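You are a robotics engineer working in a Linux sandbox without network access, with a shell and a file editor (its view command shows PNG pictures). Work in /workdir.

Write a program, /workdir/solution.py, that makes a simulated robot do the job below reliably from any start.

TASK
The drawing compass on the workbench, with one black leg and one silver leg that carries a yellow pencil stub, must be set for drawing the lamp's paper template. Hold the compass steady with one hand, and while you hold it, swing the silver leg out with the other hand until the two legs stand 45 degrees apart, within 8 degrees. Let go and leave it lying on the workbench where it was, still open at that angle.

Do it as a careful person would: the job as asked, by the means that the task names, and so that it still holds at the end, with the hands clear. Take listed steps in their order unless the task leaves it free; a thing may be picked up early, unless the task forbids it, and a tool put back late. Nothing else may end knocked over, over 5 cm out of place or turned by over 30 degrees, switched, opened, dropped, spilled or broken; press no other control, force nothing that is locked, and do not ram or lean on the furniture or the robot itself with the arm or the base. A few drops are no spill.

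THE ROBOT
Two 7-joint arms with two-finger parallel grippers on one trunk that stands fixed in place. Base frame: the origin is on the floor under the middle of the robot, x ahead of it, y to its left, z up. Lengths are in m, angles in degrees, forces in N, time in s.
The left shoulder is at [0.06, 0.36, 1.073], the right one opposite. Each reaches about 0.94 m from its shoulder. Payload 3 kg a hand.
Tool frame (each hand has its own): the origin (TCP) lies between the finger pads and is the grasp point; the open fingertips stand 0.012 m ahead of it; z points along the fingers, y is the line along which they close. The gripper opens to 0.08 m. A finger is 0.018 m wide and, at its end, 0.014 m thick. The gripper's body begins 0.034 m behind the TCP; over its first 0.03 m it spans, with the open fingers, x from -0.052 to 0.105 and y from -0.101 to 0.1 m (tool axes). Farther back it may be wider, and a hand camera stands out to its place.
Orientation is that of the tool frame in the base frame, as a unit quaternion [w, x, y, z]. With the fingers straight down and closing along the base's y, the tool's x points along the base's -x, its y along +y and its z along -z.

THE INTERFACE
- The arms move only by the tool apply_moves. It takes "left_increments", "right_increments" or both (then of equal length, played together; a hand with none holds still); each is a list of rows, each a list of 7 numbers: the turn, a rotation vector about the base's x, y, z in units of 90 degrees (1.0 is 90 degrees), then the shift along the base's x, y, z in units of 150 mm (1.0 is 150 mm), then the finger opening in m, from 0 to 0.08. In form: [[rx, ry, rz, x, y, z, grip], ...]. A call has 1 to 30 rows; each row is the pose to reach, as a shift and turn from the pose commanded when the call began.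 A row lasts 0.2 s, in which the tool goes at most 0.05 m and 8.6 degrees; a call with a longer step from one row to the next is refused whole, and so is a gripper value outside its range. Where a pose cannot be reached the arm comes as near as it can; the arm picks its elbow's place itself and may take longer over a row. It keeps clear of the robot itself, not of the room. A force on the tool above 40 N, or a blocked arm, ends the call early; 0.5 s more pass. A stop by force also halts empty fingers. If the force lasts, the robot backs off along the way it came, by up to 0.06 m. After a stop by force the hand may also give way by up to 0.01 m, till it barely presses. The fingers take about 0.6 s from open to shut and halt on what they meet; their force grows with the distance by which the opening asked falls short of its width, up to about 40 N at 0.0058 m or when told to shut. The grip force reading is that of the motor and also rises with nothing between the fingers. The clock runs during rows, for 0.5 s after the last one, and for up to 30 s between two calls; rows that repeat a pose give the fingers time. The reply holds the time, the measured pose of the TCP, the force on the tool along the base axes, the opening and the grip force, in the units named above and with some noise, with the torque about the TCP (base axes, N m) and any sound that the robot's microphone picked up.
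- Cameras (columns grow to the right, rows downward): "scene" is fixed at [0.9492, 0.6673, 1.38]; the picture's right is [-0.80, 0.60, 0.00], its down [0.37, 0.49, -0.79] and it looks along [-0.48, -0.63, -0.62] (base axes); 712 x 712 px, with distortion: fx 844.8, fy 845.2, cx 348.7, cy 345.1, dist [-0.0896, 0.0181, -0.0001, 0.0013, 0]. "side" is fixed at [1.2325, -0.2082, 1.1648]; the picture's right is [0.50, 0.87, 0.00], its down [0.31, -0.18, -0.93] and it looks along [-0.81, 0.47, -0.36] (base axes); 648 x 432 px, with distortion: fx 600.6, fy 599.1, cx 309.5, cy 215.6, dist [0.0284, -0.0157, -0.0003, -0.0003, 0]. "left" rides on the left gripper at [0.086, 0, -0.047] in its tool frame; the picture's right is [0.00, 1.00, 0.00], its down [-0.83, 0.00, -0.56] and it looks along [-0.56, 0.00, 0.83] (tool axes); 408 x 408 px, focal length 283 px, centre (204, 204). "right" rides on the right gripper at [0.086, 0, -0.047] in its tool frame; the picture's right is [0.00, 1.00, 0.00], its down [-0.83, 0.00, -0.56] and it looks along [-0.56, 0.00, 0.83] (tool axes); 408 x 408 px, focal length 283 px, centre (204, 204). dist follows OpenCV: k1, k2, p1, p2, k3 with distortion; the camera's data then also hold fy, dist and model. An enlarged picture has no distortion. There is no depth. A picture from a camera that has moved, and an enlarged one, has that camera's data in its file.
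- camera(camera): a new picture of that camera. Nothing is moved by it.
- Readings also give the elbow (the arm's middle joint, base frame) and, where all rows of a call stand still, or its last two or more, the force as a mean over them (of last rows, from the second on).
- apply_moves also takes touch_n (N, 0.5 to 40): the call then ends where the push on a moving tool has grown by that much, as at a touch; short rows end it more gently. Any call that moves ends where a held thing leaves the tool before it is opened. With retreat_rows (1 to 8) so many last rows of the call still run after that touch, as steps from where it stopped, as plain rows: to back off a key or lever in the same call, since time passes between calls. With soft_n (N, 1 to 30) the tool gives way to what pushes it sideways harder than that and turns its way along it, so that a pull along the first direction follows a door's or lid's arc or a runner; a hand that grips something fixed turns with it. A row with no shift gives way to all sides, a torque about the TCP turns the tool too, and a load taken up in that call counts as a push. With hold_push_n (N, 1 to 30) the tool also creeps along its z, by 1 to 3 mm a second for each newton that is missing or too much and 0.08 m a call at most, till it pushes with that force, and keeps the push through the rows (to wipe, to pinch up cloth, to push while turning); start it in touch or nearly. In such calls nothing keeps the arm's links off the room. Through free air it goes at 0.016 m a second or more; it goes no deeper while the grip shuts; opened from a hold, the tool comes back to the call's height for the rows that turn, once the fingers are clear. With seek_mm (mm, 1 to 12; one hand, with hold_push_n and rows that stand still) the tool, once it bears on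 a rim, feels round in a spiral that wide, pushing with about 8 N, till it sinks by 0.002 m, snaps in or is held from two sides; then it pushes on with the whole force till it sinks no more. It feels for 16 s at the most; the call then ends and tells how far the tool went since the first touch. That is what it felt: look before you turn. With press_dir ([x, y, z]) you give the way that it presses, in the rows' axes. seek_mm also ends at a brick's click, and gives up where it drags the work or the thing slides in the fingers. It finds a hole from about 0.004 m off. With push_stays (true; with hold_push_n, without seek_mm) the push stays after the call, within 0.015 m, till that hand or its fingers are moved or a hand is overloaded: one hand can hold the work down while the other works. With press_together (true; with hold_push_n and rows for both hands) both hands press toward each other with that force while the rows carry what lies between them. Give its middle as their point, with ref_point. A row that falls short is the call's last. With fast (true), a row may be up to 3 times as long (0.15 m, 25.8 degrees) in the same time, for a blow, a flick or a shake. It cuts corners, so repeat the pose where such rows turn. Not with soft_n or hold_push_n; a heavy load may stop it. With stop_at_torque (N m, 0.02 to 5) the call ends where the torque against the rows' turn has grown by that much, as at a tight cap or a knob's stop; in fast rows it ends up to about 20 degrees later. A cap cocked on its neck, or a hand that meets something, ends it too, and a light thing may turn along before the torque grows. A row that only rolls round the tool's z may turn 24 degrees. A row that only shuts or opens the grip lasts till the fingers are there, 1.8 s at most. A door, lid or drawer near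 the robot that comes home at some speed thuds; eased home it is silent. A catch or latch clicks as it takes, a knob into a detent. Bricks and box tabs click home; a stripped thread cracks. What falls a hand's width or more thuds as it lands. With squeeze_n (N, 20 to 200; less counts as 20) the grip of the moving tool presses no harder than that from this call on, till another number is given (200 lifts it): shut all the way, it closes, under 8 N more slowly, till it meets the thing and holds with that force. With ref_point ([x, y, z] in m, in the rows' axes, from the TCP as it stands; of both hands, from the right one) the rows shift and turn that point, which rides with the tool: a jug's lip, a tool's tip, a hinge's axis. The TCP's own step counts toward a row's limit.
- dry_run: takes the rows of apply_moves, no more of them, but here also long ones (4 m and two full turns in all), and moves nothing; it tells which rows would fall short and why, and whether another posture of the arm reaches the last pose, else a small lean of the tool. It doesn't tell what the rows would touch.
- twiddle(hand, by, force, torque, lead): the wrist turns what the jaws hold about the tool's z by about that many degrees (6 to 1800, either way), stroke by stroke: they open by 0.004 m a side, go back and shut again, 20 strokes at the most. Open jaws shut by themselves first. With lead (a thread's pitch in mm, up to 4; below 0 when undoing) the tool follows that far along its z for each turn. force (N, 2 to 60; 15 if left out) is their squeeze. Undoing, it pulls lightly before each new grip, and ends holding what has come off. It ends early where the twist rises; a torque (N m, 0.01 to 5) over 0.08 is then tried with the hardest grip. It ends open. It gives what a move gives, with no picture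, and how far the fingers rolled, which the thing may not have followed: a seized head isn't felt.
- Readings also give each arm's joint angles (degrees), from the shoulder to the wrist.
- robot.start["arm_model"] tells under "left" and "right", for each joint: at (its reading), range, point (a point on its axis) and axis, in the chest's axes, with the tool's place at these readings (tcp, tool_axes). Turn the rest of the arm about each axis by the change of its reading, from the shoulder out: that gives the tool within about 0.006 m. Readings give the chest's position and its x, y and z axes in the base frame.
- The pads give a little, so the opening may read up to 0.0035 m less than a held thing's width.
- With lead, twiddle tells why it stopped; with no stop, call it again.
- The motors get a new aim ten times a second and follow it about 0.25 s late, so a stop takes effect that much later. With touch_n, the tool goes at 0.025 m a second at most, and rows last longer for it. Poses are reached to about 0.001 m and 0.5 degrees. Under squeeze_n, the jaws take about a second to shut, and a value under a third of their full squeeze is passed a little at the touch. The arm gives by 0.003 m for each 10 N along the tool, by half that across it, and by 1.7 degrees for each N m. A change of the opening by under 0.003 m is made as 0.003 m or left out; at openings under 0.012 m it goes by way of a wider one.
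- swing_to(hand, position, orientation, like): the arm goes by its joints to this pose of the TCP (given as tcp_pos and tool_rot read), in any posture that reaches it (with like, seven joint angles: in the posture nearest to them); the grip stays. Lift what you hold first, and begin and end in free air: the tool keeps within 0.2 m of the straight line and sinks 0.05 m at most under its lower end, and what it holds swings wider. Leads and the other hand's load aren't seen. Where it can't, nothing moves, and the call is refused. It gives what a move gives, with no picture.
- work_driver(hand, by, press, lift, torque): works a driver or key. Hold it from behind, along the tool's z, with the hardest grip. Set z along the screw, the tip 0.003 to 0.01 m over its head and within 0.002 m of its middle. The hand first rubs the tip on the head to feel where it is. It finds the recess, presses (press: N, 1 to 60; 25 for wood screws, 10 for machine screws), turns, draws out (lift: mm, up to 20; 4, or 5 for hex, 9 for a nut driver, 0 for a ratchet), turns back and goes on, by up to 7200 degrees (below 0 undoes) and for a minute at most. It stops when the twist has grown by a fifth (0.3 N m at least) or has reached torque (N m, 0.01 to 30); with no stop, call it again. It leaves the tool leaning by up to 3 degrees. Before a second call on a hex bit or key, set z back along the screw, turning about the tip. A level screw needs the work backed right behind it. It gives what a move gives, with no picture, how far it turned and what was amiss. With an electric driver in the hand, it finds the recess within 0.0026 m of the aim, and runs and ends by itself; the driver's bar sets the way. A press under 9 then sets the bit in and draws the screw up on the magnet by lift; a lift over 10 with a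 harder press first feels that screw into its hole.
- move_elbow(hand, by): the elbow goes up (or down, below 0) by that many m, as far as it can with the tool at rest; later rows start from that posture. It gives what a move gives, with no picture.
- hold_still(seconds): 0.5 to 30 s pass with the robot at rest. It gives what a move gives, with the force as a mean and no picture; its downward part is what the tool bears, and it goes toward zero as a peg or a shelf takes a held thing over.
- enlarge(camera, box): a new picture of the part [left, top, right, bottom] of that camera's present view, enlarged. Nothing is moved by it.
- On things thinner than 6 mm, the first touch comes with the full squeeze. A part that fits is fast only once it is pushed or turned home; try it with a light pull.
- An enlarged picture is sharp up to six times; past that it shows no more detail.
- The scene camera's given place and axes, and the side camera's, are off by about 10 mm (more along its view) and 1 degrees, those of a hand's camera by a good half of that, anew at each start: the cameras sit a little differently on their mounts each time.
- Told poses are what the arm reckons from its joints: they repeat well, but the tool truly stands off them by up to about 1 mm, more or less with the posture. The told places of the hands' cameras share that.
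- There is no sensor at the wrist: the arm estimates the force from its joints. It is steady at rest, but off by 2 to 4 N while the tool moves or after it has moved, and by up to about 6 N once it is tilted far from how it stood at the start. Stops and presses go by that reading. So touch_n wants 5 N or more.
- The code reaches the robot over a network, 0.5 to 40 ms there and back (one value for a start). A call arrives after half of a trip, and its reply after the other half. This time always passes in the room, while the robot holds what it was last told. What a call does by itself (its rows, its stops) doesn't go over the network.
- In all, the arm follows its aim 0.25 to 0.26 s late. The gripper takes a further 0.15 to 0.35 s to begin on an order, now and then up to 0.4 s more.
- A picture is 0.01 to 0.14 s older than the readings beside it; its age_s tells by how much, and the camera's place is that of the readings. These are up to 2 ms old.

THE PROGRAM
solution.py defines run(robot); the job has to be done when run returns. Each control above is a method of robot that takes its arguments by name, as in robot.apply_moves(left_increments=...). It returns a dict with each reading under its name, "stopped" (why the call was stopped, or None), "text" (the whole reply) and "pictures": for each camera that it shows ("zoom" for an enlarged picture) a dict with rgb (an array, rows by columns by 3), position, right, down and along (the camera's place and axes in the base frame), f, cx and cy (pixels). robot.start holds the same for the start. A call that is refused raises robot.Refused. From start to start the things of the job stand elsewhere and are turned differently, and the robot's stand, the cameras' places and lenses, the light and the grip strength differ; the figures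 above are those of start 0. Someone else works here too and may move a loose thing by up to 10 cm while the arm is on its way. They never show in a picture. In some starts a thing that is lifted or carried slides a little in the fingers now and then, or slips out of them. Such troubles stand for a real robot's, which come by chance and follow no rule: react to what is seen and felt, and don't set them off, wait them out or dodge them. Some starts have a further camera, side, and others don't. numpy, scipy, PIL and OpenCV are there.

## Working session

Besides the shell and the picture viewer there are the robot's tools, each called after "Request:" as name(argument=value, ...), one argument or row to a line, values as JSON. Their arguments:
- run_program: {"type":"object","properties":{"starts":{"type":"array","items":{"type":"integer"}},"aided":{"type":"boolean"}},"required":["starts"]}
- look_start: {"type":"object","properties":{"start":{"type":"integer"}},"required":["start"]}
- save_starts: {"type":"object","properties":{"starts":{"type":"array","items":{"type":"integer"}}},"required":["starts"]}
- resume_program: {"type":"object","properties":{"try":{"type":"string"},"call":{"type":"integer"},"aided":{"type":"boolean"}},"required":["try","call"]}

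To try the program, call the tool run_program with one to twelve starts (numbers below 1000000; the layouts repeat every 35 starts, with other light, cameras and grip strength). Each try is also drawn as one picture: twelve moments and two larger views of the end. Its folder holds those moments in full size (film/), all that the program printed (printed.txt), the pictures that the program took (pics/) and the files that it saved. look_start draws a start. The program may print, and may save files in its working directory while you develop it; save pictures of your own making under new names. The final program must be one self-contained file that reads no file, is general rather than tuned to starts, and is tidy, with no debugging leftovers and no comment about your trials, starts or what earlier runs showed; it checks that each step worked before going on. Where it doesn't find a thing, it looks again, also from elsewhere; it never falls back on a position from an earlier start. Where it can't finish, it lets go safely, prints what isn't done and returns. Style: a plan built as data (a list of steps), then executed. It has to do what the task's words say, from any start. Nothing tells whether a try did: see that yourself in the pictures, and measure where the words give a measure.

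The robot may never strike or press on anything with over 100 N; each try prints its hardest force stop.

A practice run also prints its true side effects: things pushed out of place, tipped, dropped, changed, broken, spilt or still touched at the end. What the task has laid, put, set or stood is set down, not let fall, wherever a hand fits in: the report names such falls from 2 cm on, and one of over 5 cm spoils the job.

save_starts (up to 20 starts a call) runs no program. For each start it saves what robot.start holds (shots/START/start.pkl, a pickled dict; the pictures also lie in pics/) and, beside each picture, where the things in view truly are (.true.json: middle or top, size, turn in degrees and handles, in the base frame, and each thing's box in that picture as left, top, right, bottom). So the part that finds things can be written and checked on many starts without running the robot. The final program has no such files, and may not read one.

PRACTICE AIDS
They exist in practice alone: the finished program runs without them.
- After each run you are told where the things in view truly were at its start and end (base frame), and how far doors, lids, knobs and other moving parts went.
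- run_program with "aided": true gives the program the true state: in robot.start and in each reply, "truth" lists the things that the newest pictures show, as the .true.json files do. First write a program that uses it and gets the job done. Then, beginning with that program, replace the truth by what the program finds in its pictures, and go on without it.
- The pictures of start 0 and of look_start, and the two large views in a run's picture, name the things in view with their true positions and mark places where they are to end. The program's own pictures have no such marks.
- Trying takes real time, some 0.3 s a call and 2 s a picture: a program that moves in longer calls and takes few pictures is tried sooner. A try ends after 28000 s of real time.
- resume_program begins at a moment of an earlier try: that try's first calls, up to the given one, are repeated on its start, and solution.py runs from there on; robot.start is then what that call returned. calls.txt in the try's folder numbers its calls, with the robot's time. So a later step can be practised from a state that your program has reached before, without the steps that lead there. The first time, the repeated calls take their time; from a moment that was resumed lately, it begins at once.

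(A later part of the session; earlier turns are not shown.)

```bash
cd /workdir && wc -l src/*.py && cat mk.sh && cat src/a_head.py src/b_vision.py
```

```text
  152 src/a_head.py
  330 src/b_vision.py
  308 src/c_plan.py
  394 src/d_job.py
   63 src/z_dev.py
 1247 total
cd /workdir/src; cat a_head.py b_vision.py c_plan.py d_job.py > ../core.py
if [ "$1" = final ]; then cp ../core.py ../solution.py; else cat ../core.py z_dev.py > ../solution.py; fi
"""Open a drawing compass to 45 degrees with two hands.

One hand pinches the stem behind the hub and holds it still; the other pinches
the pencil on the silver leg and swings it about the hinge. Where both hands
can't get at the compass as it lies, the first one slides it over the bench to
where they can, and the last one slides it back.

The work goes in rounds: look, build a list of steps, carry them out. A step
that fails ends the round with both hands clear, and the next round looks anew.
Lengths are in m, angles in degrees; poses are 4 x 4 matrices in the base frame.
"""
import copy
import itertools
from collections import namedtuple

import cv2
import numpy as np
from scipy.ndimage import distance_transform_edt, map_coordinates
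from scipy.spatial.transform import Rotation

GOAL = 45.0
MM = 0.001
UP = np.array([0.0, 0.0, 1.0])
SHOULDER = {"left": np.array([0.06, 0.36, 1.073]), "right": np.array([0.06, -0.36, 1.073])}
OTHER = {"left": "right", "right": "left"}


class Setback(Exception):
    """A step didn't work out."""


# ---------------------------------------------------------------- geometry

def shift(x=0.0, y=0.0, z=0.0):
    pose = np.eye(4)
    pose[:3, 3] = x, y, z
    return pose


def turned(rotation):
    pose = np.eye(4)
    pose[:3, :3] = rotation.as_matrix()
    return pose


def spin(axis, degrees):
    return turned(Rotation.from_euler(axis, degrees, degrees=True))


def rotation_of(pose):
    return Rotation.from_matrix(pose[:3, :3])


def moved(pose, points):
    """Points given in a pose's frame (or in those of many poses), in the outer frame."""
    return points @ pose[..., :3, :3].swapaxes(-1, -2) + pose[..., None, :3, 3]


def wrap(degrees):
    return (degrees + 180) % 360 - 180


def norm(vectors):
    return np.linalg.norm(vectors, axis=-1)


# ------------------------------------------------------------- the compass

def rod(start, end, radius, end_radius=None, sides=12):
    start, end = np.array(start, float), np.array(end, float)
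    axis = (end - start) / norm(end - start)
    across = np.cross(axis, UP) if abs(axis[2]) < 0.9 else np.array([1.0, 0.0, 0.0])
    around = np.arange(sides) * 2 * np.pi / sides
    ring = np.outer(np.cos(around), across) + np.outer(np.sin(around), np.cross(axis, across))
    return np.vstack([start + radius * ring, end + (end_radius or radius) * ring]) * MM


def bar(corners):
    return np.array([(x, y, z) for x, y in corners for z in (2.7, 9.9)]) * MM


PENCIL_SLANT = 4.9


def on_pencil(x, outward=0.0):
    """The point of the pencil's axis at x along the silver leg, in mm."""
    slope = np.tan(np.radians(PENCIL_SLANT))
    return np.array([x + outward * slope, -16.4 + slope * (x - 46) - outward, 6.0])


# Convex pieces as (part, look, corners). Each part has its origin on the bench
# under the hinge, and x along its leg; the "body" is the one with the black leg.
PIECES = [
    ("body", "dark", rod((0, 0, 0), (0, 0, 11.6), 10.6, sides=24)),
    ("body", "dark", rod((-31.6, 0, 6), (-8, 0, 6), 2.9)),
    ("body", "dark", bar([(5, 0.5), (5, 8.8), (98.6, 8.8), (98.6, 2.7), (120.6, 3.9), (120.6, 5.8)])),
    ("leg", "silver", bar([(12.5, -1), (12.5, -9), (93.8, -9.8), (93.8, -1.2)])),
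    ("leg", "yellow", rod(on_pencil(47.7), on_pencil(115.2), 3.9)),
    ("leg", "wood", rod(on_pencil(115.2), on_pencil(129.2), 3.9, 0.3)),
    ("leg", "silver", rod(on_pencil(79.4), on_pencil(93.3), 5.8)),
    ("leg", "dark", rod(on_pencil(85.8), on_pencil(85.8, 12.8), 3.6)),
]
SKELETON = {
    "body": np.linspace((-30, 0, 6), (135, 5, 6), 23) * MM,
    "leg": np.vstack([np.linspace((10, -5, 6), (90, -5, 6), 11),
                      np.linspace(on_pencil(48), on_pencil(130), 11), on_pencil(86, 12)]) * MM,
}
FEET = np.array([(0, 0, 0), on_pencil(86)]) * MM
MIDDLE = 51.5 * MM
MASSES = {"body": (0.53, (0.029, 0.002, 0.0)), "leg": (0.47, (0.067, -0.011, 0.0))}


class Compass(namedtuple("Compass", "x y z yaw angle")):
    """The hinge's place on the bench, the black leg's heading and the opening."""

    def frame(self, part):
        return shift(*self[:3]) @ spin("z", self.yaw - (self.angle if part == "leg" else 0.0))

    def points(self, points, on_leg):
        return np.where(on_leg[:, None], moved(self.frame("leg"), points), moved(self.frame("body"), points))

    def skeleton(self):
        return np.vstack([moved(self.frame(part), points) for part, points in SKELETON.items()])

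    def middle(self):
        return (self.frame("body") @ (MIDDLE, 0, 0, 1))[:3]

    def balance_point(self):
        return sum(mass * self.frame(part) @ (*at, 1) for part, (mass, at) in MASSES.items())[:3]

    def slid(self, dx, dy, turn):
        """Shifted, and turned about its middle."""
        yaw = np.radians(self.yaw + turn)
        x, y, _ = self.middle() + (dx - MIDDLE * np.cos(yaw), dy - MIDDLE * np.sin(yaw), 0)
        return self._replace(x=x, y=y, yaw=self.yaw + turn)

    def urged(self, by):
        """With the leg turned on about the pencil's front end, and pushed as many mm toward the hinge."""
        x, y, *_ = self.frame("leg") @ (-0.8 * by * MM, 1.9 * by * MM, 0, 1)
        return self._replace(x=x, y=y, angle=self.angle + by)

    def offset(self, other):
        """How far the other one's middle lies away, and by how much it is turned."""
        return norm((other.middle() - self.middle())[:2]), abs(wrap(other.yaw - self.yaw))

    def way_to(self, other, count):
        """So many stages of the motion to the other one, both ends included."""
        dx, dy, _ = other.middle() - self.middle()
        return [self.slid(t * dx, t * dy, t * wrap(other.yaw - self.yaw))
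                ._replace(angle=self.angle + t * (other.angle - self.angle))
                for t in np.linspace(0, 1, count)]


# ---------------------------------------------------------------- pictures

class View:
    """A picture as brightness, redness and yellowness, with its camera."""

    def __init__(self, picture):
        self.eye = np.array(picture["position"], float)
        self.axes = np.array([picture["right"], picture["down"], picture["along"]], float)
        self.focal = np.array([picture["f"], picture.get("fy", picture["f"])])
        self.centre = np.array([picture["cx"], picture["cy"]]) - 0.5
        self.dist = picture.get("dist")
        r, g, b = np.moveaxis(cv2.GaussianBlur(np.asarray(picture["rgb"], np.float32), (0, 0), 0.8), -1, 0)
        total = r + g + b + 45
        self.light, self.red, self.yellow = np.log(total), (r - b) / total, (2 * g - r - b) / total
        self.size = np.array(total.shape[::-1])
        self.blinds = []

    def project(self, points):
        seen = (points - self.eye) @ self.axes.T
        x, y = np.moveaxis(seen[..., :2] / np.maximum(seen[..., 2:], MM), -1, 0)
        if self.dist is not None:
            k1, k2, p1, p2, k3 = self.dist
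            r = np.minimum(x * x + y * y, 1.0)
            gain = 1 + k1 * r + k2 * r ** 2 + k3 * r ** 3
            x, y = (x * gain + 2 * p1 * x * y + p2 * (r + 2 * x * x),
                    y * gain + 2 * p2 * x * y + p1 * (r + 2 * y * y))
        return np.stack([x, y], -1) * self.focal + self.centre

    def on_level(self, pixels, z):
        """Where the rays of these pixels meet the height z (hand cameras only)."""
        rays = (pixels - self.centre) / self.focal @ self.axes[:2] + self.axes[2]
        return self.eye + rays * ((z - self.eye[2]) / rays[..., 2])[..., None]

    def covers(self, pixels):
        return np.all((pixels >= 3) & (pixels < self.size - 4), -1)

    def sees(self, points):
        """Which points are in the picture and not behind one of its blinds (pose, box corners)."""
        free = self.covers(self.project(points))
        for pose, low, high in self.blinds:
            eye = moved(np.linalg.inv(pose), self.eye[None])
            rays = moved(np.linalg.inv(pose), points)[:, None] - eye + 1e-9
            a, b = (low - eye) / rays, (high - eye) / rays
            enter, leave = np.minimum(a, b).max(-1), np.maximum(a, b).min(-1)
            free &= ~((enter < np.minimum(leave, 1)) & (leave > 0)).any(-1)
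        return free

    def pixels_per_mm(self, points):
        return self.focal[0] * MM / norm(points - self.eye)

    def from_above(self, image, points):
        pixels = self.project(points).astype(np.float32)
        return cv2.remap(image, pixels, None, cv2.INTER_LINEAR, borderMode=cv2.BORDER_REPLICATE), self.covers(pixels)

    def remounted(self, tool, error):
        """The view with the camera shifted (mm, tool axes) and rolled (degrees) on its mount."""
        view = copy.copy(self)
        view.eye = self.eye + tool[:3, :3] @ error[:3] * MM
        view.axes = Rotation.from_rotvec(self.axes[2] * error[3], degrees=True).apply(self.axes)
        return view


def sample(image, pixels):
    return map_coordinates(image, [pixels[..., 1], pixels[..., 0]], order=1, mode="nearest")


def grid(centre, half, cell):
    steps = np.arange(-half, half + cell / 2, cell)
    return np.stack([*np.meshgrid(steps, steps, indexing="ij"), np.zeros((len(steps),) * 2)], -1) + centre


def steepest_rise(profiles, steps):
    """Where each profile rises most, the middle being preferred, and by how much."""
    rise, at = profiles[:, 4:] - profiles[:, :-4], steps[2:-2]
    peak = np.argmax(rise * np.exp(-0.5 * (at / at[-1]) ** 2), 1).clip(1, len(at) - 2)
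    before, top, after = (rise[np.arange(len(peak)), peak + k] for k in (-1, 0, 1))
    between = np.clip(0.5 * (before - after) / np.minimum(before - 2 * top + after, -1e-9), -1, 1)
    return at[peak] + between * (at[1] - at[0]), top


def robust_step(slopes, misses, weights, tolerance, stiffness, pull):
    """The least-squares step that explains the misses, little heeding outliers, with a prior."""
    step = np.zeros(slopes.shape[1])
    for _ in range(6):
        trust = weights / (1 + ((misses - slopes @ step) / tolerance) ** 2)
        step = np.linalg.solve(slopes.T @ (slopes * trust[:, None]) + np.diag(stiffness),
                               slopes.T @ (trust * misses) + stiffness * pull)
    return step


# Edges of a dark finger pad (x, y, z in mm, in the tool frame with the jaws shut),
# each with the direction in the picture in which it gets brighter.
PAD = np.array(
    [(6.45, y, 11.7, 0, -1) for y in (2, 3.5, 5, 6.5, 8)]
    + [(-10.95, y, -3.75, 0, 1) for y in (2, 3.5, 5)]
    + [(x, y, 12.05, -1, 0) for x, y in ((4.05, -0.6), (2.55, -0.5), (1.05, 0), (-4.95, -0.45), (-6.45, -0.3), (-7.95, 0))]
    + [(-10.95, 0.4, z, -1, 0) for z in (9.6, 8.1, 0.1, -1.9)])
PAD_NORMALS = np.vstack([PAD[:, 3:], PAD[:, 3:] * (-1, 1)])


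class Mount:
    """How a hand's camera truly sits, judged by where it sees that hand's finger pads."""

    SHIFTS = np.array(list(itertools.product(np.arange(-20.0, 21.0), repeat=3)))

    def __init__(self):
        self.votes, self.shots, self.error = 0.0, [], np.zeros(4)

    def learn(self, view, tool, width):
        pad = PAD[:, :3] * MM + (0, width / 2, 0)
        pads = moved(tool, np.vstack([pad, pad * (1, -1, 1)]))
        across = PAD_NORMALS * view.pixels_per_mm(pads.mean(0))
        pixels = view.project(pads - (self.SHIFTS @ tool[:3, :3].T * MM)[:, None])
        rise = sample(view.light, pixels + across) - sample(view.light, pixels - across)
        self.votes += (np.clip(rise, -0.3, 0.3) * view.covers(pixels)).mean(1)
        self.shots.append((view, tool, pads, across))
        self.error = np.append(self.SHIFTS[self.votes.argmax()], 0)
        for reach in (1.6, 1.2, 0.8):
            slopes, misses, weights = map(np.concatenate, zip(*(self.compare(*shot, reach) for shot in self.shots)))
            self.error += robust_step(slopes, misses, weights, 0.3 * reach, np.array([1e-3, 1e-3, 1e-3, 0.1]), 0)

    def compare(self, view, tool, pads, across, reach):
        pixels = view.remounted(tool, self.error).project(pads)
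        steps = np.arange(-reach - 0.4, reach + 0.41, 0.2)
        misses, rise = steepest_rise(np.exp(sample(view.light, pixels[:, None] + steps[:, None] * across[:, None]) / 2), steps)
        slopes = [((view.remounted(tool, self.error + nudge).project(pads) - pixels) * across).sum(1) / norm(across) ** 2
                  for nudge in np.eye(4)]
        return np.transpose(slopes), misses, np.clip(rise / 1.5, 0, 1) * view.covers(pixels)


# ----------------------------------------------------- finding the compass

CELL = 2.5 * MM
TURN = 4


def stencils(pieces):
    """For each heading: the pieces from above, less a ring round them."""
    made = []
    for yaw in range(0, 360, TURN):
        fine = np.zeros((500, 500), np.uint8)
        for corners in pieces:
            flat = moved(spin("z", yaw), corners)[:, 1::-1] / CELL * 4 + 249.5
            cv2.fillConvexPoly(fine, cv2.convexHull(flat.round().astype(np.int32)), 255)
        shape = cv2.resize(fine, (125, 125), interpolation=cv2.INTER_AREA).astype(np.float32)
        ring = cv2.dilate(shape, np.ones((9, 9))) - cv2.dilate(shape, np.ones((5, 5)))
        made.append(shape / shape.sum() - 0.7 * ring / ring.sum())
    return made


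BODY_STENCILS = stencils([corners for part, _, corners in PIECES if part == "body"])
PENCIL_STENCILS = stencils([corners for _, look, corners in PIECES if look == "yellow"])


def search(view, centre, half):
    """The best match of a dark body and a yellow pencil on the level of centre, as (score, compass)."""
    def matches(image, floor, span, full, shapes):
        flat, seen = view.from_above(image, points)
        flat = np.clip((flat - floor) / span * 255, 0, 255).astype(np.uint8)
        contrast = (flat.astype(np.float32) - cv2.medianBlur(flat, 27)) * span / 255
        marks = np.clip(contrast / full, 0, 1) * seen
        return np.maximum([cv2.filter2D(marks, -1, shape, borderType=cv2.BORDER_CONSTANT) for shape in shapes], 0)

    points = grid(centre + 6 * MM * UP, half, CELL)
    body = matches(view.light, 3.5, 3.5, -0.6, BODY_STENCILS)
    pencil = matches(view.yellow, -0.2, 0.5, 0.06, PENCIL_STENCILS)
    openings = np.arange(80 // TURN)
    score = pencil.copy()
    for opening in openings[1:]:
        np.maximum(score, np.roll(pencil, opening, 0), out=score)
    score *= body
    heading, i, j = np.unravel_index(score.argmax(), score.shape)
    angle = TURN * pencil[heading - openings, i, j].argmax()
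    return score.max(), Compass(*points[i, j, :2], centre[2], float(TURN * heading), float(angle))


Outline = namedtuple("Outline", "points on_leg normals looks")


def outline(view, compass):
    """Points every 2 mm along the compass's outline as the view shows it, each in its part's frame."""
    hulls = []
    for part, _, corners in PIECES:
        pixels = view.project(moved(compass.frame(part), corners)).astype(np.float32)
        order = cv2.convexHull(pixels, returnPoints=False)[:, 0]
        hulls.append((corners[order], pixels[order]))
    scale = view.pixels_per_mm(compass.middle())
    rows = []
    for (part, look, _), (corners, pixels) in zip(PIECES, hulls):
        others = [other for _, other in hulls if other is not pixels]
        for i in range(len(corners) * (look != "wood")):
            side = pixels[i] - pixels[i - 1]
            count = int(norm(corners[i] - corners[i - 1]).clip(0, norm(side) / scale * MM) / (2 * MM) + 0.6)
            normal = np.array([side[1], -side[0]]) / (norm(side) + 1e-9)
            normal *= np.sign(normal @ (pixels[i] - pixels.mean(0)))
            for t in (np.arange(count) + 0.5) / max(count, 1):
                beside = (pixels[i - 1] + t * side + 0.7 * scale * normal).tolist()
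                if all(cv2.pointPolygonTest(other, beside, True) < -0.6 * scale for other in others):
                    rows.append((corners[i - 1] + t * (corners[i] - corners[i - 1]), part == "leg", normal, look))
    return Outline(*map(np.array, zip(*rows)))


STEP = np.array([MM, MM, MM, 0.5, 0.5])
Match = namedtuple("Match", "slopes misses weights looks")


def match(view, compass, reach):
    """How far (mm) the edges in the view lie off the compass's outline, and how a STEP would change that."""
    line = outline(view, compass)
    points = compass.points(line.points, line.on_leg)
    pixels, scale = view.project(points), view.pixels_per_mm(points)
    spacing = max(0.35, 0.6 / scale.mean())
    steps = np.arange(-int(reach / spacing) - 3, int(reach / spacing) + 4) * spacing
    across = pixels[:, None] + steps[:, None] * (line.normals * scale[:, None])[:, None]
    light, red, yellow = (sample(image, across) for image in (view.light, view.red, view.yellow))
    looks = line.looks[:, None]
    profiles = np.select([looks == "dark", looks == "yellow"], [light / 0.15 + red / 0.06, -yellow / 0.02], red / 0.02)
    misses, rise = steepest_rise(profiles, steps)
    slopes = [((view.project(Compass(*(compass + nudge)).points(line.points, line.on_leg)) - pixels) * line.normals).sum(1) / scale
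              for nudge in np.diag(STEP)]
    seen = view.sees(points)
    return Match(np.transpose(slopes)[seen], misses[seen], np.clip(rise, 0, 1)[seen], line.looks[seen])


def fit(views, guess, doubt):
    """Fit the outline to the views; doubt tells how far each figure of the guess may be off.

    Returns the share of the outline that is borne out, and the compass.
    """
    def matches(compass, reach):
        return Match(*map(np.concatenate, zip(*(match(view, compass, reach) for view in views))))

    def settle(compass):
        for reach in (7, 5, 3.5, 2.5, 1.5, 1.2):
            slopes, misses, weights, looks = matches(compass, reach)
            step = robust_step(slopes, misses, weights * np.where(looks == "silver", 0.4, 1), 0.3 * reach,
                               (STEP / doubt) ** 2, np.subtract(guess, compass) / STEP)
            compass = Compass(*(compass + step * STEP))
        _, misses, weights, looks = matches(compass, 2.5)
        hits = (np.abs(misses) < 1) & (weights > 0.6)
        return np.mean([hits[looks == look].sum() / max(30, np.sum(looks == look)) for look in ("dark", "yellow")]), compass

    return max(settle(guess._replace(yaw=guess.yaw + turn, angle=guess.angle + turn)) for turn in (0, -4, 4, -8, 8, 13))


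# --------------------------------------------------------------- the bench

def front_edge(view, compass):
    """The longest step in colour before the compass, as a point on it and the way into the bench.

    The bench's front face makes two such steps; the inner one is the top's edge.
    """
    best = 0.7, compass.middle() - (0.3, 0, 0), np.array([1.0, 0.0, 0.0])
    for slant in np.arange(-15, 15.1, 1.5):
        pose = shift(*compass.middle()) @ spin("z", slant)
        points = moved(pose, grid(np.zeros(3), 0.3, CELL)[:130])
        (light, seen), (red, _) = (view.from_above(image, points) for image in (view.light, view.red))
        seen = seen[4:] & seen[:-4]
        steps = np.zeros(len(seen))
        for row in np.flatnonzero(seen.sum(1) > 60):
            steps[row] = sum(abs(np.median((image[row + 4] - image[row])[seen[row]])) / unit
                             for image, unit in ((light, 0.3), (red, 0.04)))
        if steps.max() > best[0]:
            row = np.flatnonzero(steps[:steps.argmax() + 16] > 0.55 * steps.max())[-1]
            best = steps.max(), points[row + 1, 120], pose[:3, 0]
    return best[1:]


def relief(views, level):
    """Points on the edges that the first view shows, their heights found by matching the other views.

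    Edges are changes of colour and sharp changes of brightness, which leaves shadows out.
    """
    def marks(view):
        return np.dstack([view.light - cv2.GaussianBlur(view.light, (0, 0), 2), 5 * cv2.GaussianBlur(view.red, (0, 0), 0.7)])

    def slopes(image):
        return np.dstack([cv2.Sobel(image, -1, 1, 0), cv2.Sobel(image, -1, 0, 1)]) / 8

    def patch(vectors):
        return cv2.blur(np.abs(vectors).sum(-1), (7, 7))

    first, *others = views
    pixels = np.dstack(np.meshgrid(*map(np.arange, first.size)))
    own = slopes(marks(first))
    heights = level + np.arange(-0.004, 0.17, 0.004)
    misfit = np.zeros((len(heights), *first.light.shape), np.float32)
    for other in others:
        image = marks(other)
        for k, z in enumerate(heights):
            warped, seen = other.from_above(image, first.on_level(pixels, z))
            theirs = slopes(warped)
            misfit[k] += np.where(seen, patch(own - theirs) / (patch(own) + patch(theirs) + 1e-6), 1) / len(others)
    sure = (norm(own) > max(0.035, 4 * np.median(norm(own)))) & (misfit.min(0) < 0.36)
    sure &= cv2.blur(sure.astype(np.float32), (15, 15)) > 0.1
    return first.on_level(pixels[sure], heights[misfit.argmin(0)[sure]])


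class Bench:
    """The bench round the compass: its front edge, and the room beside what else is on it."""

    CELL, HALF, LAYER = 0.005, 0.5, 0.02

    def __init__(self, views, compass):
        self.edge, self.inward = front_edge(views[-1], compass)
        self.corner = compass.middle() - (self.HALF, self.HALF, 0)
        things = relief(views, compass.z)
        own = norm(things[:, None] - compass.skeleton()).min(1, initial=1.0) < 0.02
        self.things = things[~own & (self.inside(things) > 0.015)]
        layer, i, j = self.cells(self.things + 0.015 * UP)
        tops = np.full((int(2 * self.HALF / self.CELL),) * 2, -1)
        tops[0, 0] = 10
        np.maximum.at(tops, (i, j), layer)
        self.room = np.array([distance_transform_edt(tops < k) * self.CELL for k in range(11)])

    def cells(self, points):
        i, j, layer = np.moveaxis((points - self.corner) / (self.CELL, self.CELL, self.LAYER), -1, 0).astype(int)
        last = int(2 * self.HALF / self.CELL) - 1
        return layer.clip(0, 10), i.clip(0, last), j.clip(0, last)

    def inside(self, points):
        return (points - self.edge) @ self.inward

    def crowding(self, points):
        """A cost for a set of points (or each of many) that comes close to other things."""
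        cells = self.cells(points)
        wanted = np.where(cells[0] > 0, 0.03, 0.012)
        return 10 * np.maximum(wanted - self.room[cells], 0).max(-1) / MM
```

```bash
cd /workdir && cat src/c_plan.py
```

```text
# ---------------------------------------------------------- arms and grips

OPENING, NARROW = 0.024, 0.015
LIFT = 0.016
HOVER = shift(z=-0.06)
DOWN = spin("y", 180)
ROLL_MIDDLE = {"left": -45.0, "right": 45.0}

# The hand as boxes (x from, x to, half width in y, z from, z to) in its tool frame.
HAND = np.array([
    (-9, 9, 26, -20, 12), (-11, 11, 39, -38, -20), (-24, 24, 103, -62, -34),
    (-32, 32, 105, -100, -62), (-53, -20, 19, -84, -34), (74, 112, 15, -84, -38),
    (25, 80, 10, -108, -55), (-34, 34, 96, -152, -100), (-44, 44, 44, -295, -100)]) * MM
HAND_LOW = HAND[:, [0, 2, 3]] * (1, -1, 1)
HAND_HIGH = HAND[:, [1, 2, 4]]
FINGERTIPS = np.array([(x, y, 12) for x in (-9, 9) for y in (-25, 25)]) * MM


def hand_corners():
    return np.array([list(itertools.product(*zip(low, high))) for low, high in zip(HAND_LOW, HAND_HIGH)])


def hand_edges(spacing):
    return np.vstack([np.linspace(a, b, int(norm(a - b) / spacing) + 2)
                      for corners in hand_corners() for a, b in itertools.combinations(corners, 2)
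                      if np.count_nonzero(a - b) == 1])


HAND_POINTS = np.unique(hand_edges(0.018).round(5), axis=0)


def hand_gap(one, other):
    """The room between two hands at these tool poses."""
    def gap(relative):
        points = moved(relative, HAND_POINTS)[:, None]
        return norm(np.maximum(np.maximum(HAND_LOW - points, points - HAND_HIGH), 0)).min()
    relative = np.linalg.solve(one, other)
    return min(gap(relative), gap(np.linalg.inv(relative)))


def wrist(tool):
    return tool[..., :3, 3] - 0.207 * tool[..., :3, 2]


def forearm(hand, tool):
    back = SHOULDER[hand] - wrist(tool)
    back /= norm(back)[..., None]
    return wrist(tool)[..., None, :] + np.arange(0, 0.4, 0.075)[:, None] * back[..., None, :]


def arm_gap(hand, tool, other_tool):
    """The room between the two forearms."""
    one, other = forearm(hand, tool), forearm(OTHER[hand], other_tool)
    return norm(one[..., :, None, :] - other[..., None, :, :]).min((-1, -2)) - 0.15


def shoulder_seen(hand, tool):
    """The shoulder's x, y and z from the wrist, in the tool's axes."""
    return np.einsum("...i,...ij->j...", SHOULDER[hand] - wrist(tool), tool[..., :3, :3])


def wrist_roll(hand, tool):
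    """How far the last joint stands from the middle of its range."""
    x, y, _ = shoulder_seen(hand, tool)
    return wrap(np.degrees(np.arctan2(y, x)) - ROLL_MIDDLE[hand])


def spare_reach(hand, tool):
    """How much farther the arm could stretch; below 0 also where the wrist can't roll so far."""
    x, y, z = shoulder_seen(hand, tool)
    return np.where(np.abs(wrist_roll(hand, tool)) < 154, 0.719 - np.hypot(np.hypot(x, y) - 0.088, z), -1.0)


def pinch(part, camera_out, lean, cant):
    """The tool's pose in a part's frame, with a fingertip's corner on the bench.

    The fingers straddle the stem right at the hub, or the pencil's front end just
    clear of the clamp. The hand leans out toward the free end, away from the other hand.
    """
    if part == "body":
        root = spin("z", 180) @ shift(x=9.3 * MM)
    else:
        root = shift(*on_pencil(99)[:2] * MM) @ spin("z", PENCIL_SLANT)
    tip = shift(9 * MM * np.cos(np.radians(lean)), 0, np.sin(np.radians([lean, abs(cant)])) @ (9 * MM, 25 * MM))
    return root @ tip @ spin("x", cant) @ spin("y", lean) @ spin("z", 180 * camera_out) @ DOWN @ shift(z=-12 * MM)


# A camera on the outer side would meet the bench at more lean, one on the inner
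# side the other hand at less. A little cant to the side lengthens the reach, but
# only fairly upright hands hold firmly enough to bear the hinge's friction.
STYLES = [(camera_out, lean, cant) for cant in (0, -5, 5)
          for camera_out, lean in ((True, 8), (True, 14), (True, 19), (False, 31), (False, 36))]
UPRIGHT = [style for style, (camera_out, _, cant) in enumerate(STYLES) if camera_out and not cant]
PINCHES = {part: np.array([pinch(part, *style) for style in STYLES]) for part in ("body", "leg")}
LEAN_COST = {part: weight * np.array([lean ** 2 + 80 * cant ** 2 for _, lean, cant in STYLES])
             for part, weight in (("body", 0.15), ("leg", 0.03))}
Grip = namedtuple("Grip", "hand part style")


def tool_for(grip, compass):
    return compass.frame(grip.part) @ PINCHES[grip.part][grip.style]


def as_held(grip, tool, compass):
    """Where the compass is, going by the tool that has this grip."""
    frame = tool @ np.linalg.inv(PINCHES[grip.part][grip.style])
    heading = np.degrees(np.arctan2(frame[1, 0], frame[0, 0]))
    return compass._replace(x=frame[0, 3], y=frame[1, 3], yaw=heading + compass.angle * (grip.part == "leg"))


def short_of(room, wanted, weight):
    """A cost that grows by the weight for each mm of room missing; endless with none at all."""
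    return np.where(room > 0, weight * np.maximum(wanted - room, 0) / MM, np.inf)


# ---------------------------------------------------------------- planning

# Costs count like so many mm of sliding.
ANY_SLIDE, NO_FOOTING, EXTRA_ROUND = 120, 200, 500
OVERSHOOT = 6.0
Plan = namedtuple("Plan", "cost steps rest")
NO_PLAN = Plan(np.inf, None, None)


def slides(compass, span, step, most_turn, turn_step):
    """Places round a compass, nearest first, each with a measure of how far off it is."""
    shifts = np.arange(-span, span + step / 2, step).round(4)
    turns = np.arange(-most_turn, most_turn + 1, turn_step)
    for far, move in sorted((np.hypot(dx, dy) / MM + 1.2 * abs(turn), (dx, dy, turn))
                            for dx in shifts for dy in shifts for turn in turns):
        yield far, compass.slid(*move)


def sliding(grip, start, end):
    far, turn = start.offset(end)
    return [("slide", grip, end)] if far > 3 * MM or turn > 3 else []


class Planner:
    """Picks hands, grips and places by their costs, and writes them down as steps."""

    def __init__(self, bench, compass, home, shunned):
        self.bench, self.compass, self.shunned = bench, compass, shunned
        self.home = home._replace(z=compass.z, angle=GOAL)

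    def strain(self, hand, part, *stages):
        """For each style of pinching the part: the cost of doing so at all these stages."""
        worst = 0.0
        for compass in stages:
            tools = compass.frame(part) @ PINCHES[part]
            spare = np.minimum(spare_reach(hand, tools), spare_reach(hand, tools @ HOVER))
            cost = short_of(spare - 2 * MM, 12 * MM, 2)
            within = np.isfinite(cost)
            cost[within] += self.bench.crowding(moved(tools[within], HAND_POINTS))
            worst = np.maximum(worst, cost)
        return worst

    def awkwardness(self, hand, part):
        return LEAN_COST[part] + [40 * self.shunned.count(Grip(hand, part, style)) for style in range(len(STYLES))]

    def footing(self, part, compass):
        """For each style: whether the compass lies flat and the lowest fingertip comes down on the bench."""
        tips = moved(compass.frame(part) @ PINCHES[part], FINGERTIPS)
        flat = self.bench.inside(compass.points(FEET, np.array([False, True]))).min() > 5 * MM
        return flat & ((self.bench.inside(tips) > 10 * MM) & (tips[..., 2] < compass.z + MM)).any(-1)

    def overhang(self, compass):
        """The cost of having the balance point or the hinge near the bench's edge, or beyond it."""
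        inside = self.bench.inside(np.array([compass.balance_point(), compass[:3]]))
        return np.maximum((0.025, 0.008) - inside, 0) @ (6, 4) / MM

    def unrest(self, compass):
        """The cost of lying there: about to tip off, or against something."""
        return self.overhang(compass) + self.bench.crowding(compass.skeleton())

    def perch(self, compass):
        """The cost of being let go there."""
        return self.unrest(compass) if self.bench.inside(compass.balance_point()) > 0.01 else np.inf

    def passage(self, grip, start, end):
        """The cost of the way between two stages."""
        stages = start.way_to(end, 9)
        tools = np.array([tool_for(grip, stage) for stage in stages])
        spare = spare_reach(grip.hand, tools)
        if spare.min() < min(spare[0], 0):
            return np.inf
        return self.bench.crowding(moved(tools, HAND_POINTS)).max() + max(map(self.unrest, stages)) / 3

    def homes(self):
        """Places that pass for where the compass was, with their costs."""
        return [(3 * far, place) for far, place in slides(self.home, 0.032, 0.008, 16, 8)
                if self.home.offset(place)[0] < 0.035]

    def carrying(self, grips, places):
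        """One of these grips (with their costs) slides the compass to one of these places and lets go."""
        best = NO_PLAN
        for cost, place in places:
            if cost + min(grips.values()) >= best.cost:
                break
            cost += self.perch(place)
            strains = {where: self.strain(*where, place) for where in {grip[:2] for grip in grips}}
            for grip, own in grips.items():
                total = cost + own + strains[grip[:2]][grip.style]
                if total < best.cost:
                    total += self.passage(grip, self.compass, place)
                if total < best.cost:
                    steps = [("catch", grip), ("carry", grip, place)]
                    if self.footing(grip.part, self.compass)[grip.style]:
                        steps = [("take", grip), *sliding(grip, self.compass, place)]
                    best = Plan(total, [*steps, ("leave", grip.hand)], place)
        return best

    def moving(self, places):
        """Either hand takes the compass to one of these places."""
        grips = {}
        for hand, part in itertools.product(SHOULDER, PINCHES):
            costs = self.strain(hand, part, self.compass) + self.awkwardness(hand, part)
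            for style, footing in enumerate(self.footing(part, self.compass)):
                grips[Grip(hand, part, style)] = costs[style] + NO_FOOTING * (not footing)
        return self.carrying(grips, places)

    def fetching(self):
        """Either hand brings the compass to where it lies well on the bench, in easy reach of an upright hand."""
        def handy(place):
            return self.bench.inside(place.skeleton()).min() > 0.015 and any(
                ((self.strain(hand, part, place) < 10) & self.footing(part, place))[UPRIGHT].any()
                for hand, part in itertools.product(SHOULDER, PINCHES))

        places = ((far, place) for far, place in slides(self.compass, 0.2, 0.02, 90, 10) if far > 15 and handy(place))
        return self.moving(places)._replace(rest=None)

    def stowing(self, grips):
        """Steps by which hands that hold the compass get rid of it where it can't fall."""
        plan = NO_PLAN
        if self.overhang(self.compass):
            plan = self.carrying(dict.fromkeys(grips, 0), ((far / 2, place) for far, place
                                                           in slides(self.compass, 0.06, 0.015, 90, 15)))
        (_, keeper), *steps = plan.steps or [("take", grips[0]), ("leave", grips[0].hand)]
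        return [("leave", grip.hand) for grip in grips if grip != keeper] + steps

    def pairing(self, opened):
        """The cost of each style of holding the stem beside each style of holding the pencil."""
        room = np.zeros((len(STYLES),) * 2)
        for stem, pencil in itertools.product(UPRIGHT, UPRIGHT):
            room[stem, pencil] = min(
                hand_gap(stage.frame("body") @ PINCHES["body"][stem] @ a, stage.frame("leg") @ PINCHES["leg"][pencil] @ b)
                for stage in (self.compass, opened) for a, b in ((shift(), shift()), (shift(), HOVER), (HOVER, shift())))
        return short_of(room - 20 * MM, 8 * MM, 8)

    def crew(self, holder, pairing):
        """With this hand on the stem, for each pair of styles: what it costs wherever the work is done,
        who grips first and who takes the compass back (0 holder, 1 mover, 2 an extra round), and where to."""
        homes, costs = self.homes(), pairing
        fetch, back, rests = [], [], []
        for hand, part, shape in ((holder, "body", (-1, 1)), (OTHER[holder], "leg", (1, -1))):
            ends = np.array([cost + self.perch(place) + self.strain(hand, part, place) for cost, place in homes])
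            rests.append([homes[i][1] for i in ends.argmin(0)])
            back.append(ends.min(0).reshape(shape) + 10 * (part == "leg"))
            start = np.where(self.footing(part, self.compass), self.strain(hand, part, self.compass), np.inf)
            fetch.append(start.reshape(shape) + 10 * (part == "leg"))
            costs = costs + self.awkwardness(hand, part).reshape(shape)
        fetch, back = np.array(np.broadcast_arrays(*fetch)), np.array(np.broadcast_arrays(*back, EXTRA_ROUND))
        return holder, costs + fetch.min(0) + back.min(0), fetch.argmin(0), back.argmin(0), rests

    def job_at(self, work, grips, first, last, rests):
        """The plan for opening the compass at this place, with the cost of its passages."""
        now, done = self.compass, work._replace(angle=GOAL)
        cost = self.passage(grips[1], work, done)
        if last == 2:
            cost, ending, rest = cost + self.perch(done), [("leave", grip.hand) for grip in grips[::-1]], None
        else:
            grip, rest = grips[last], rests[last][grips[last].style]
            cost += self.passage(grip, done, rest)
            ending = [("leave", OTHER[grip.hand]), *sliding(grip, done, rest), ("leave", grip.hand)]
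        return Plan(cost + self.passage(grips[first], now, work),
                    [("take", grips[first]), *sliding(grips[first], now, work),
                     ("take", grips[1 - first]), ("swing", grips[1]), *ending], rest)

    def opening(self):
        """The best plan for setting the angle."""
        swung = GOAL + np.copysign(OVERSHOOT, GOAL - self.compass.angle)
        pairing = self.pairing(self.compass._replace(angle=swung))
        crews = [self.crew(holder, pairing) for holder in SHOULDER]
        least = min(crew[1].min() for crew in crews)
        best = NO_PLAN
        for far, work in slides(self.compass, 0.24, 0.02, 100, 10):
            far += ANY_SLIDE * (far > 0)
            if far + least >= best.cost:
                break
            opened = work._replace(angle=swung)
            for holder, costs, first, last, rests in crews:
                costs = far + costs + self.strain(holder, "body", work)[:, None]
                if costs.min() >= best.cost:
                    continue
                costs += self.strain(OTHER[holder], "leg", work, opened)
                if costs.min() >= best.cost:
                    continue
                stems = (work.frame("body") @ PINCHES["body"])[:, None]
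                for stage in (work, opened):
                    costs += short_of(arm_gap(holder, stems, stage.frame("leg") @ PINCHES["leg"]) - 28 * MM, 30 * MM, 1)
                styles = np.unravel_index(costs.argmin(), costs.shape)
                if costs[styles] < best.cost:
                    grips = Grip(holder, "body", styles[0]), Grip(OTHER[holder], "leg", styles[1])
                    plan = self.job_at(work, grips, first[styles], last[styles], rests)
                    if plan.cost + costs[styles] < best.cost:
                        best = plan._replace(cost=plan.cost + costs[styles])
        return best
```

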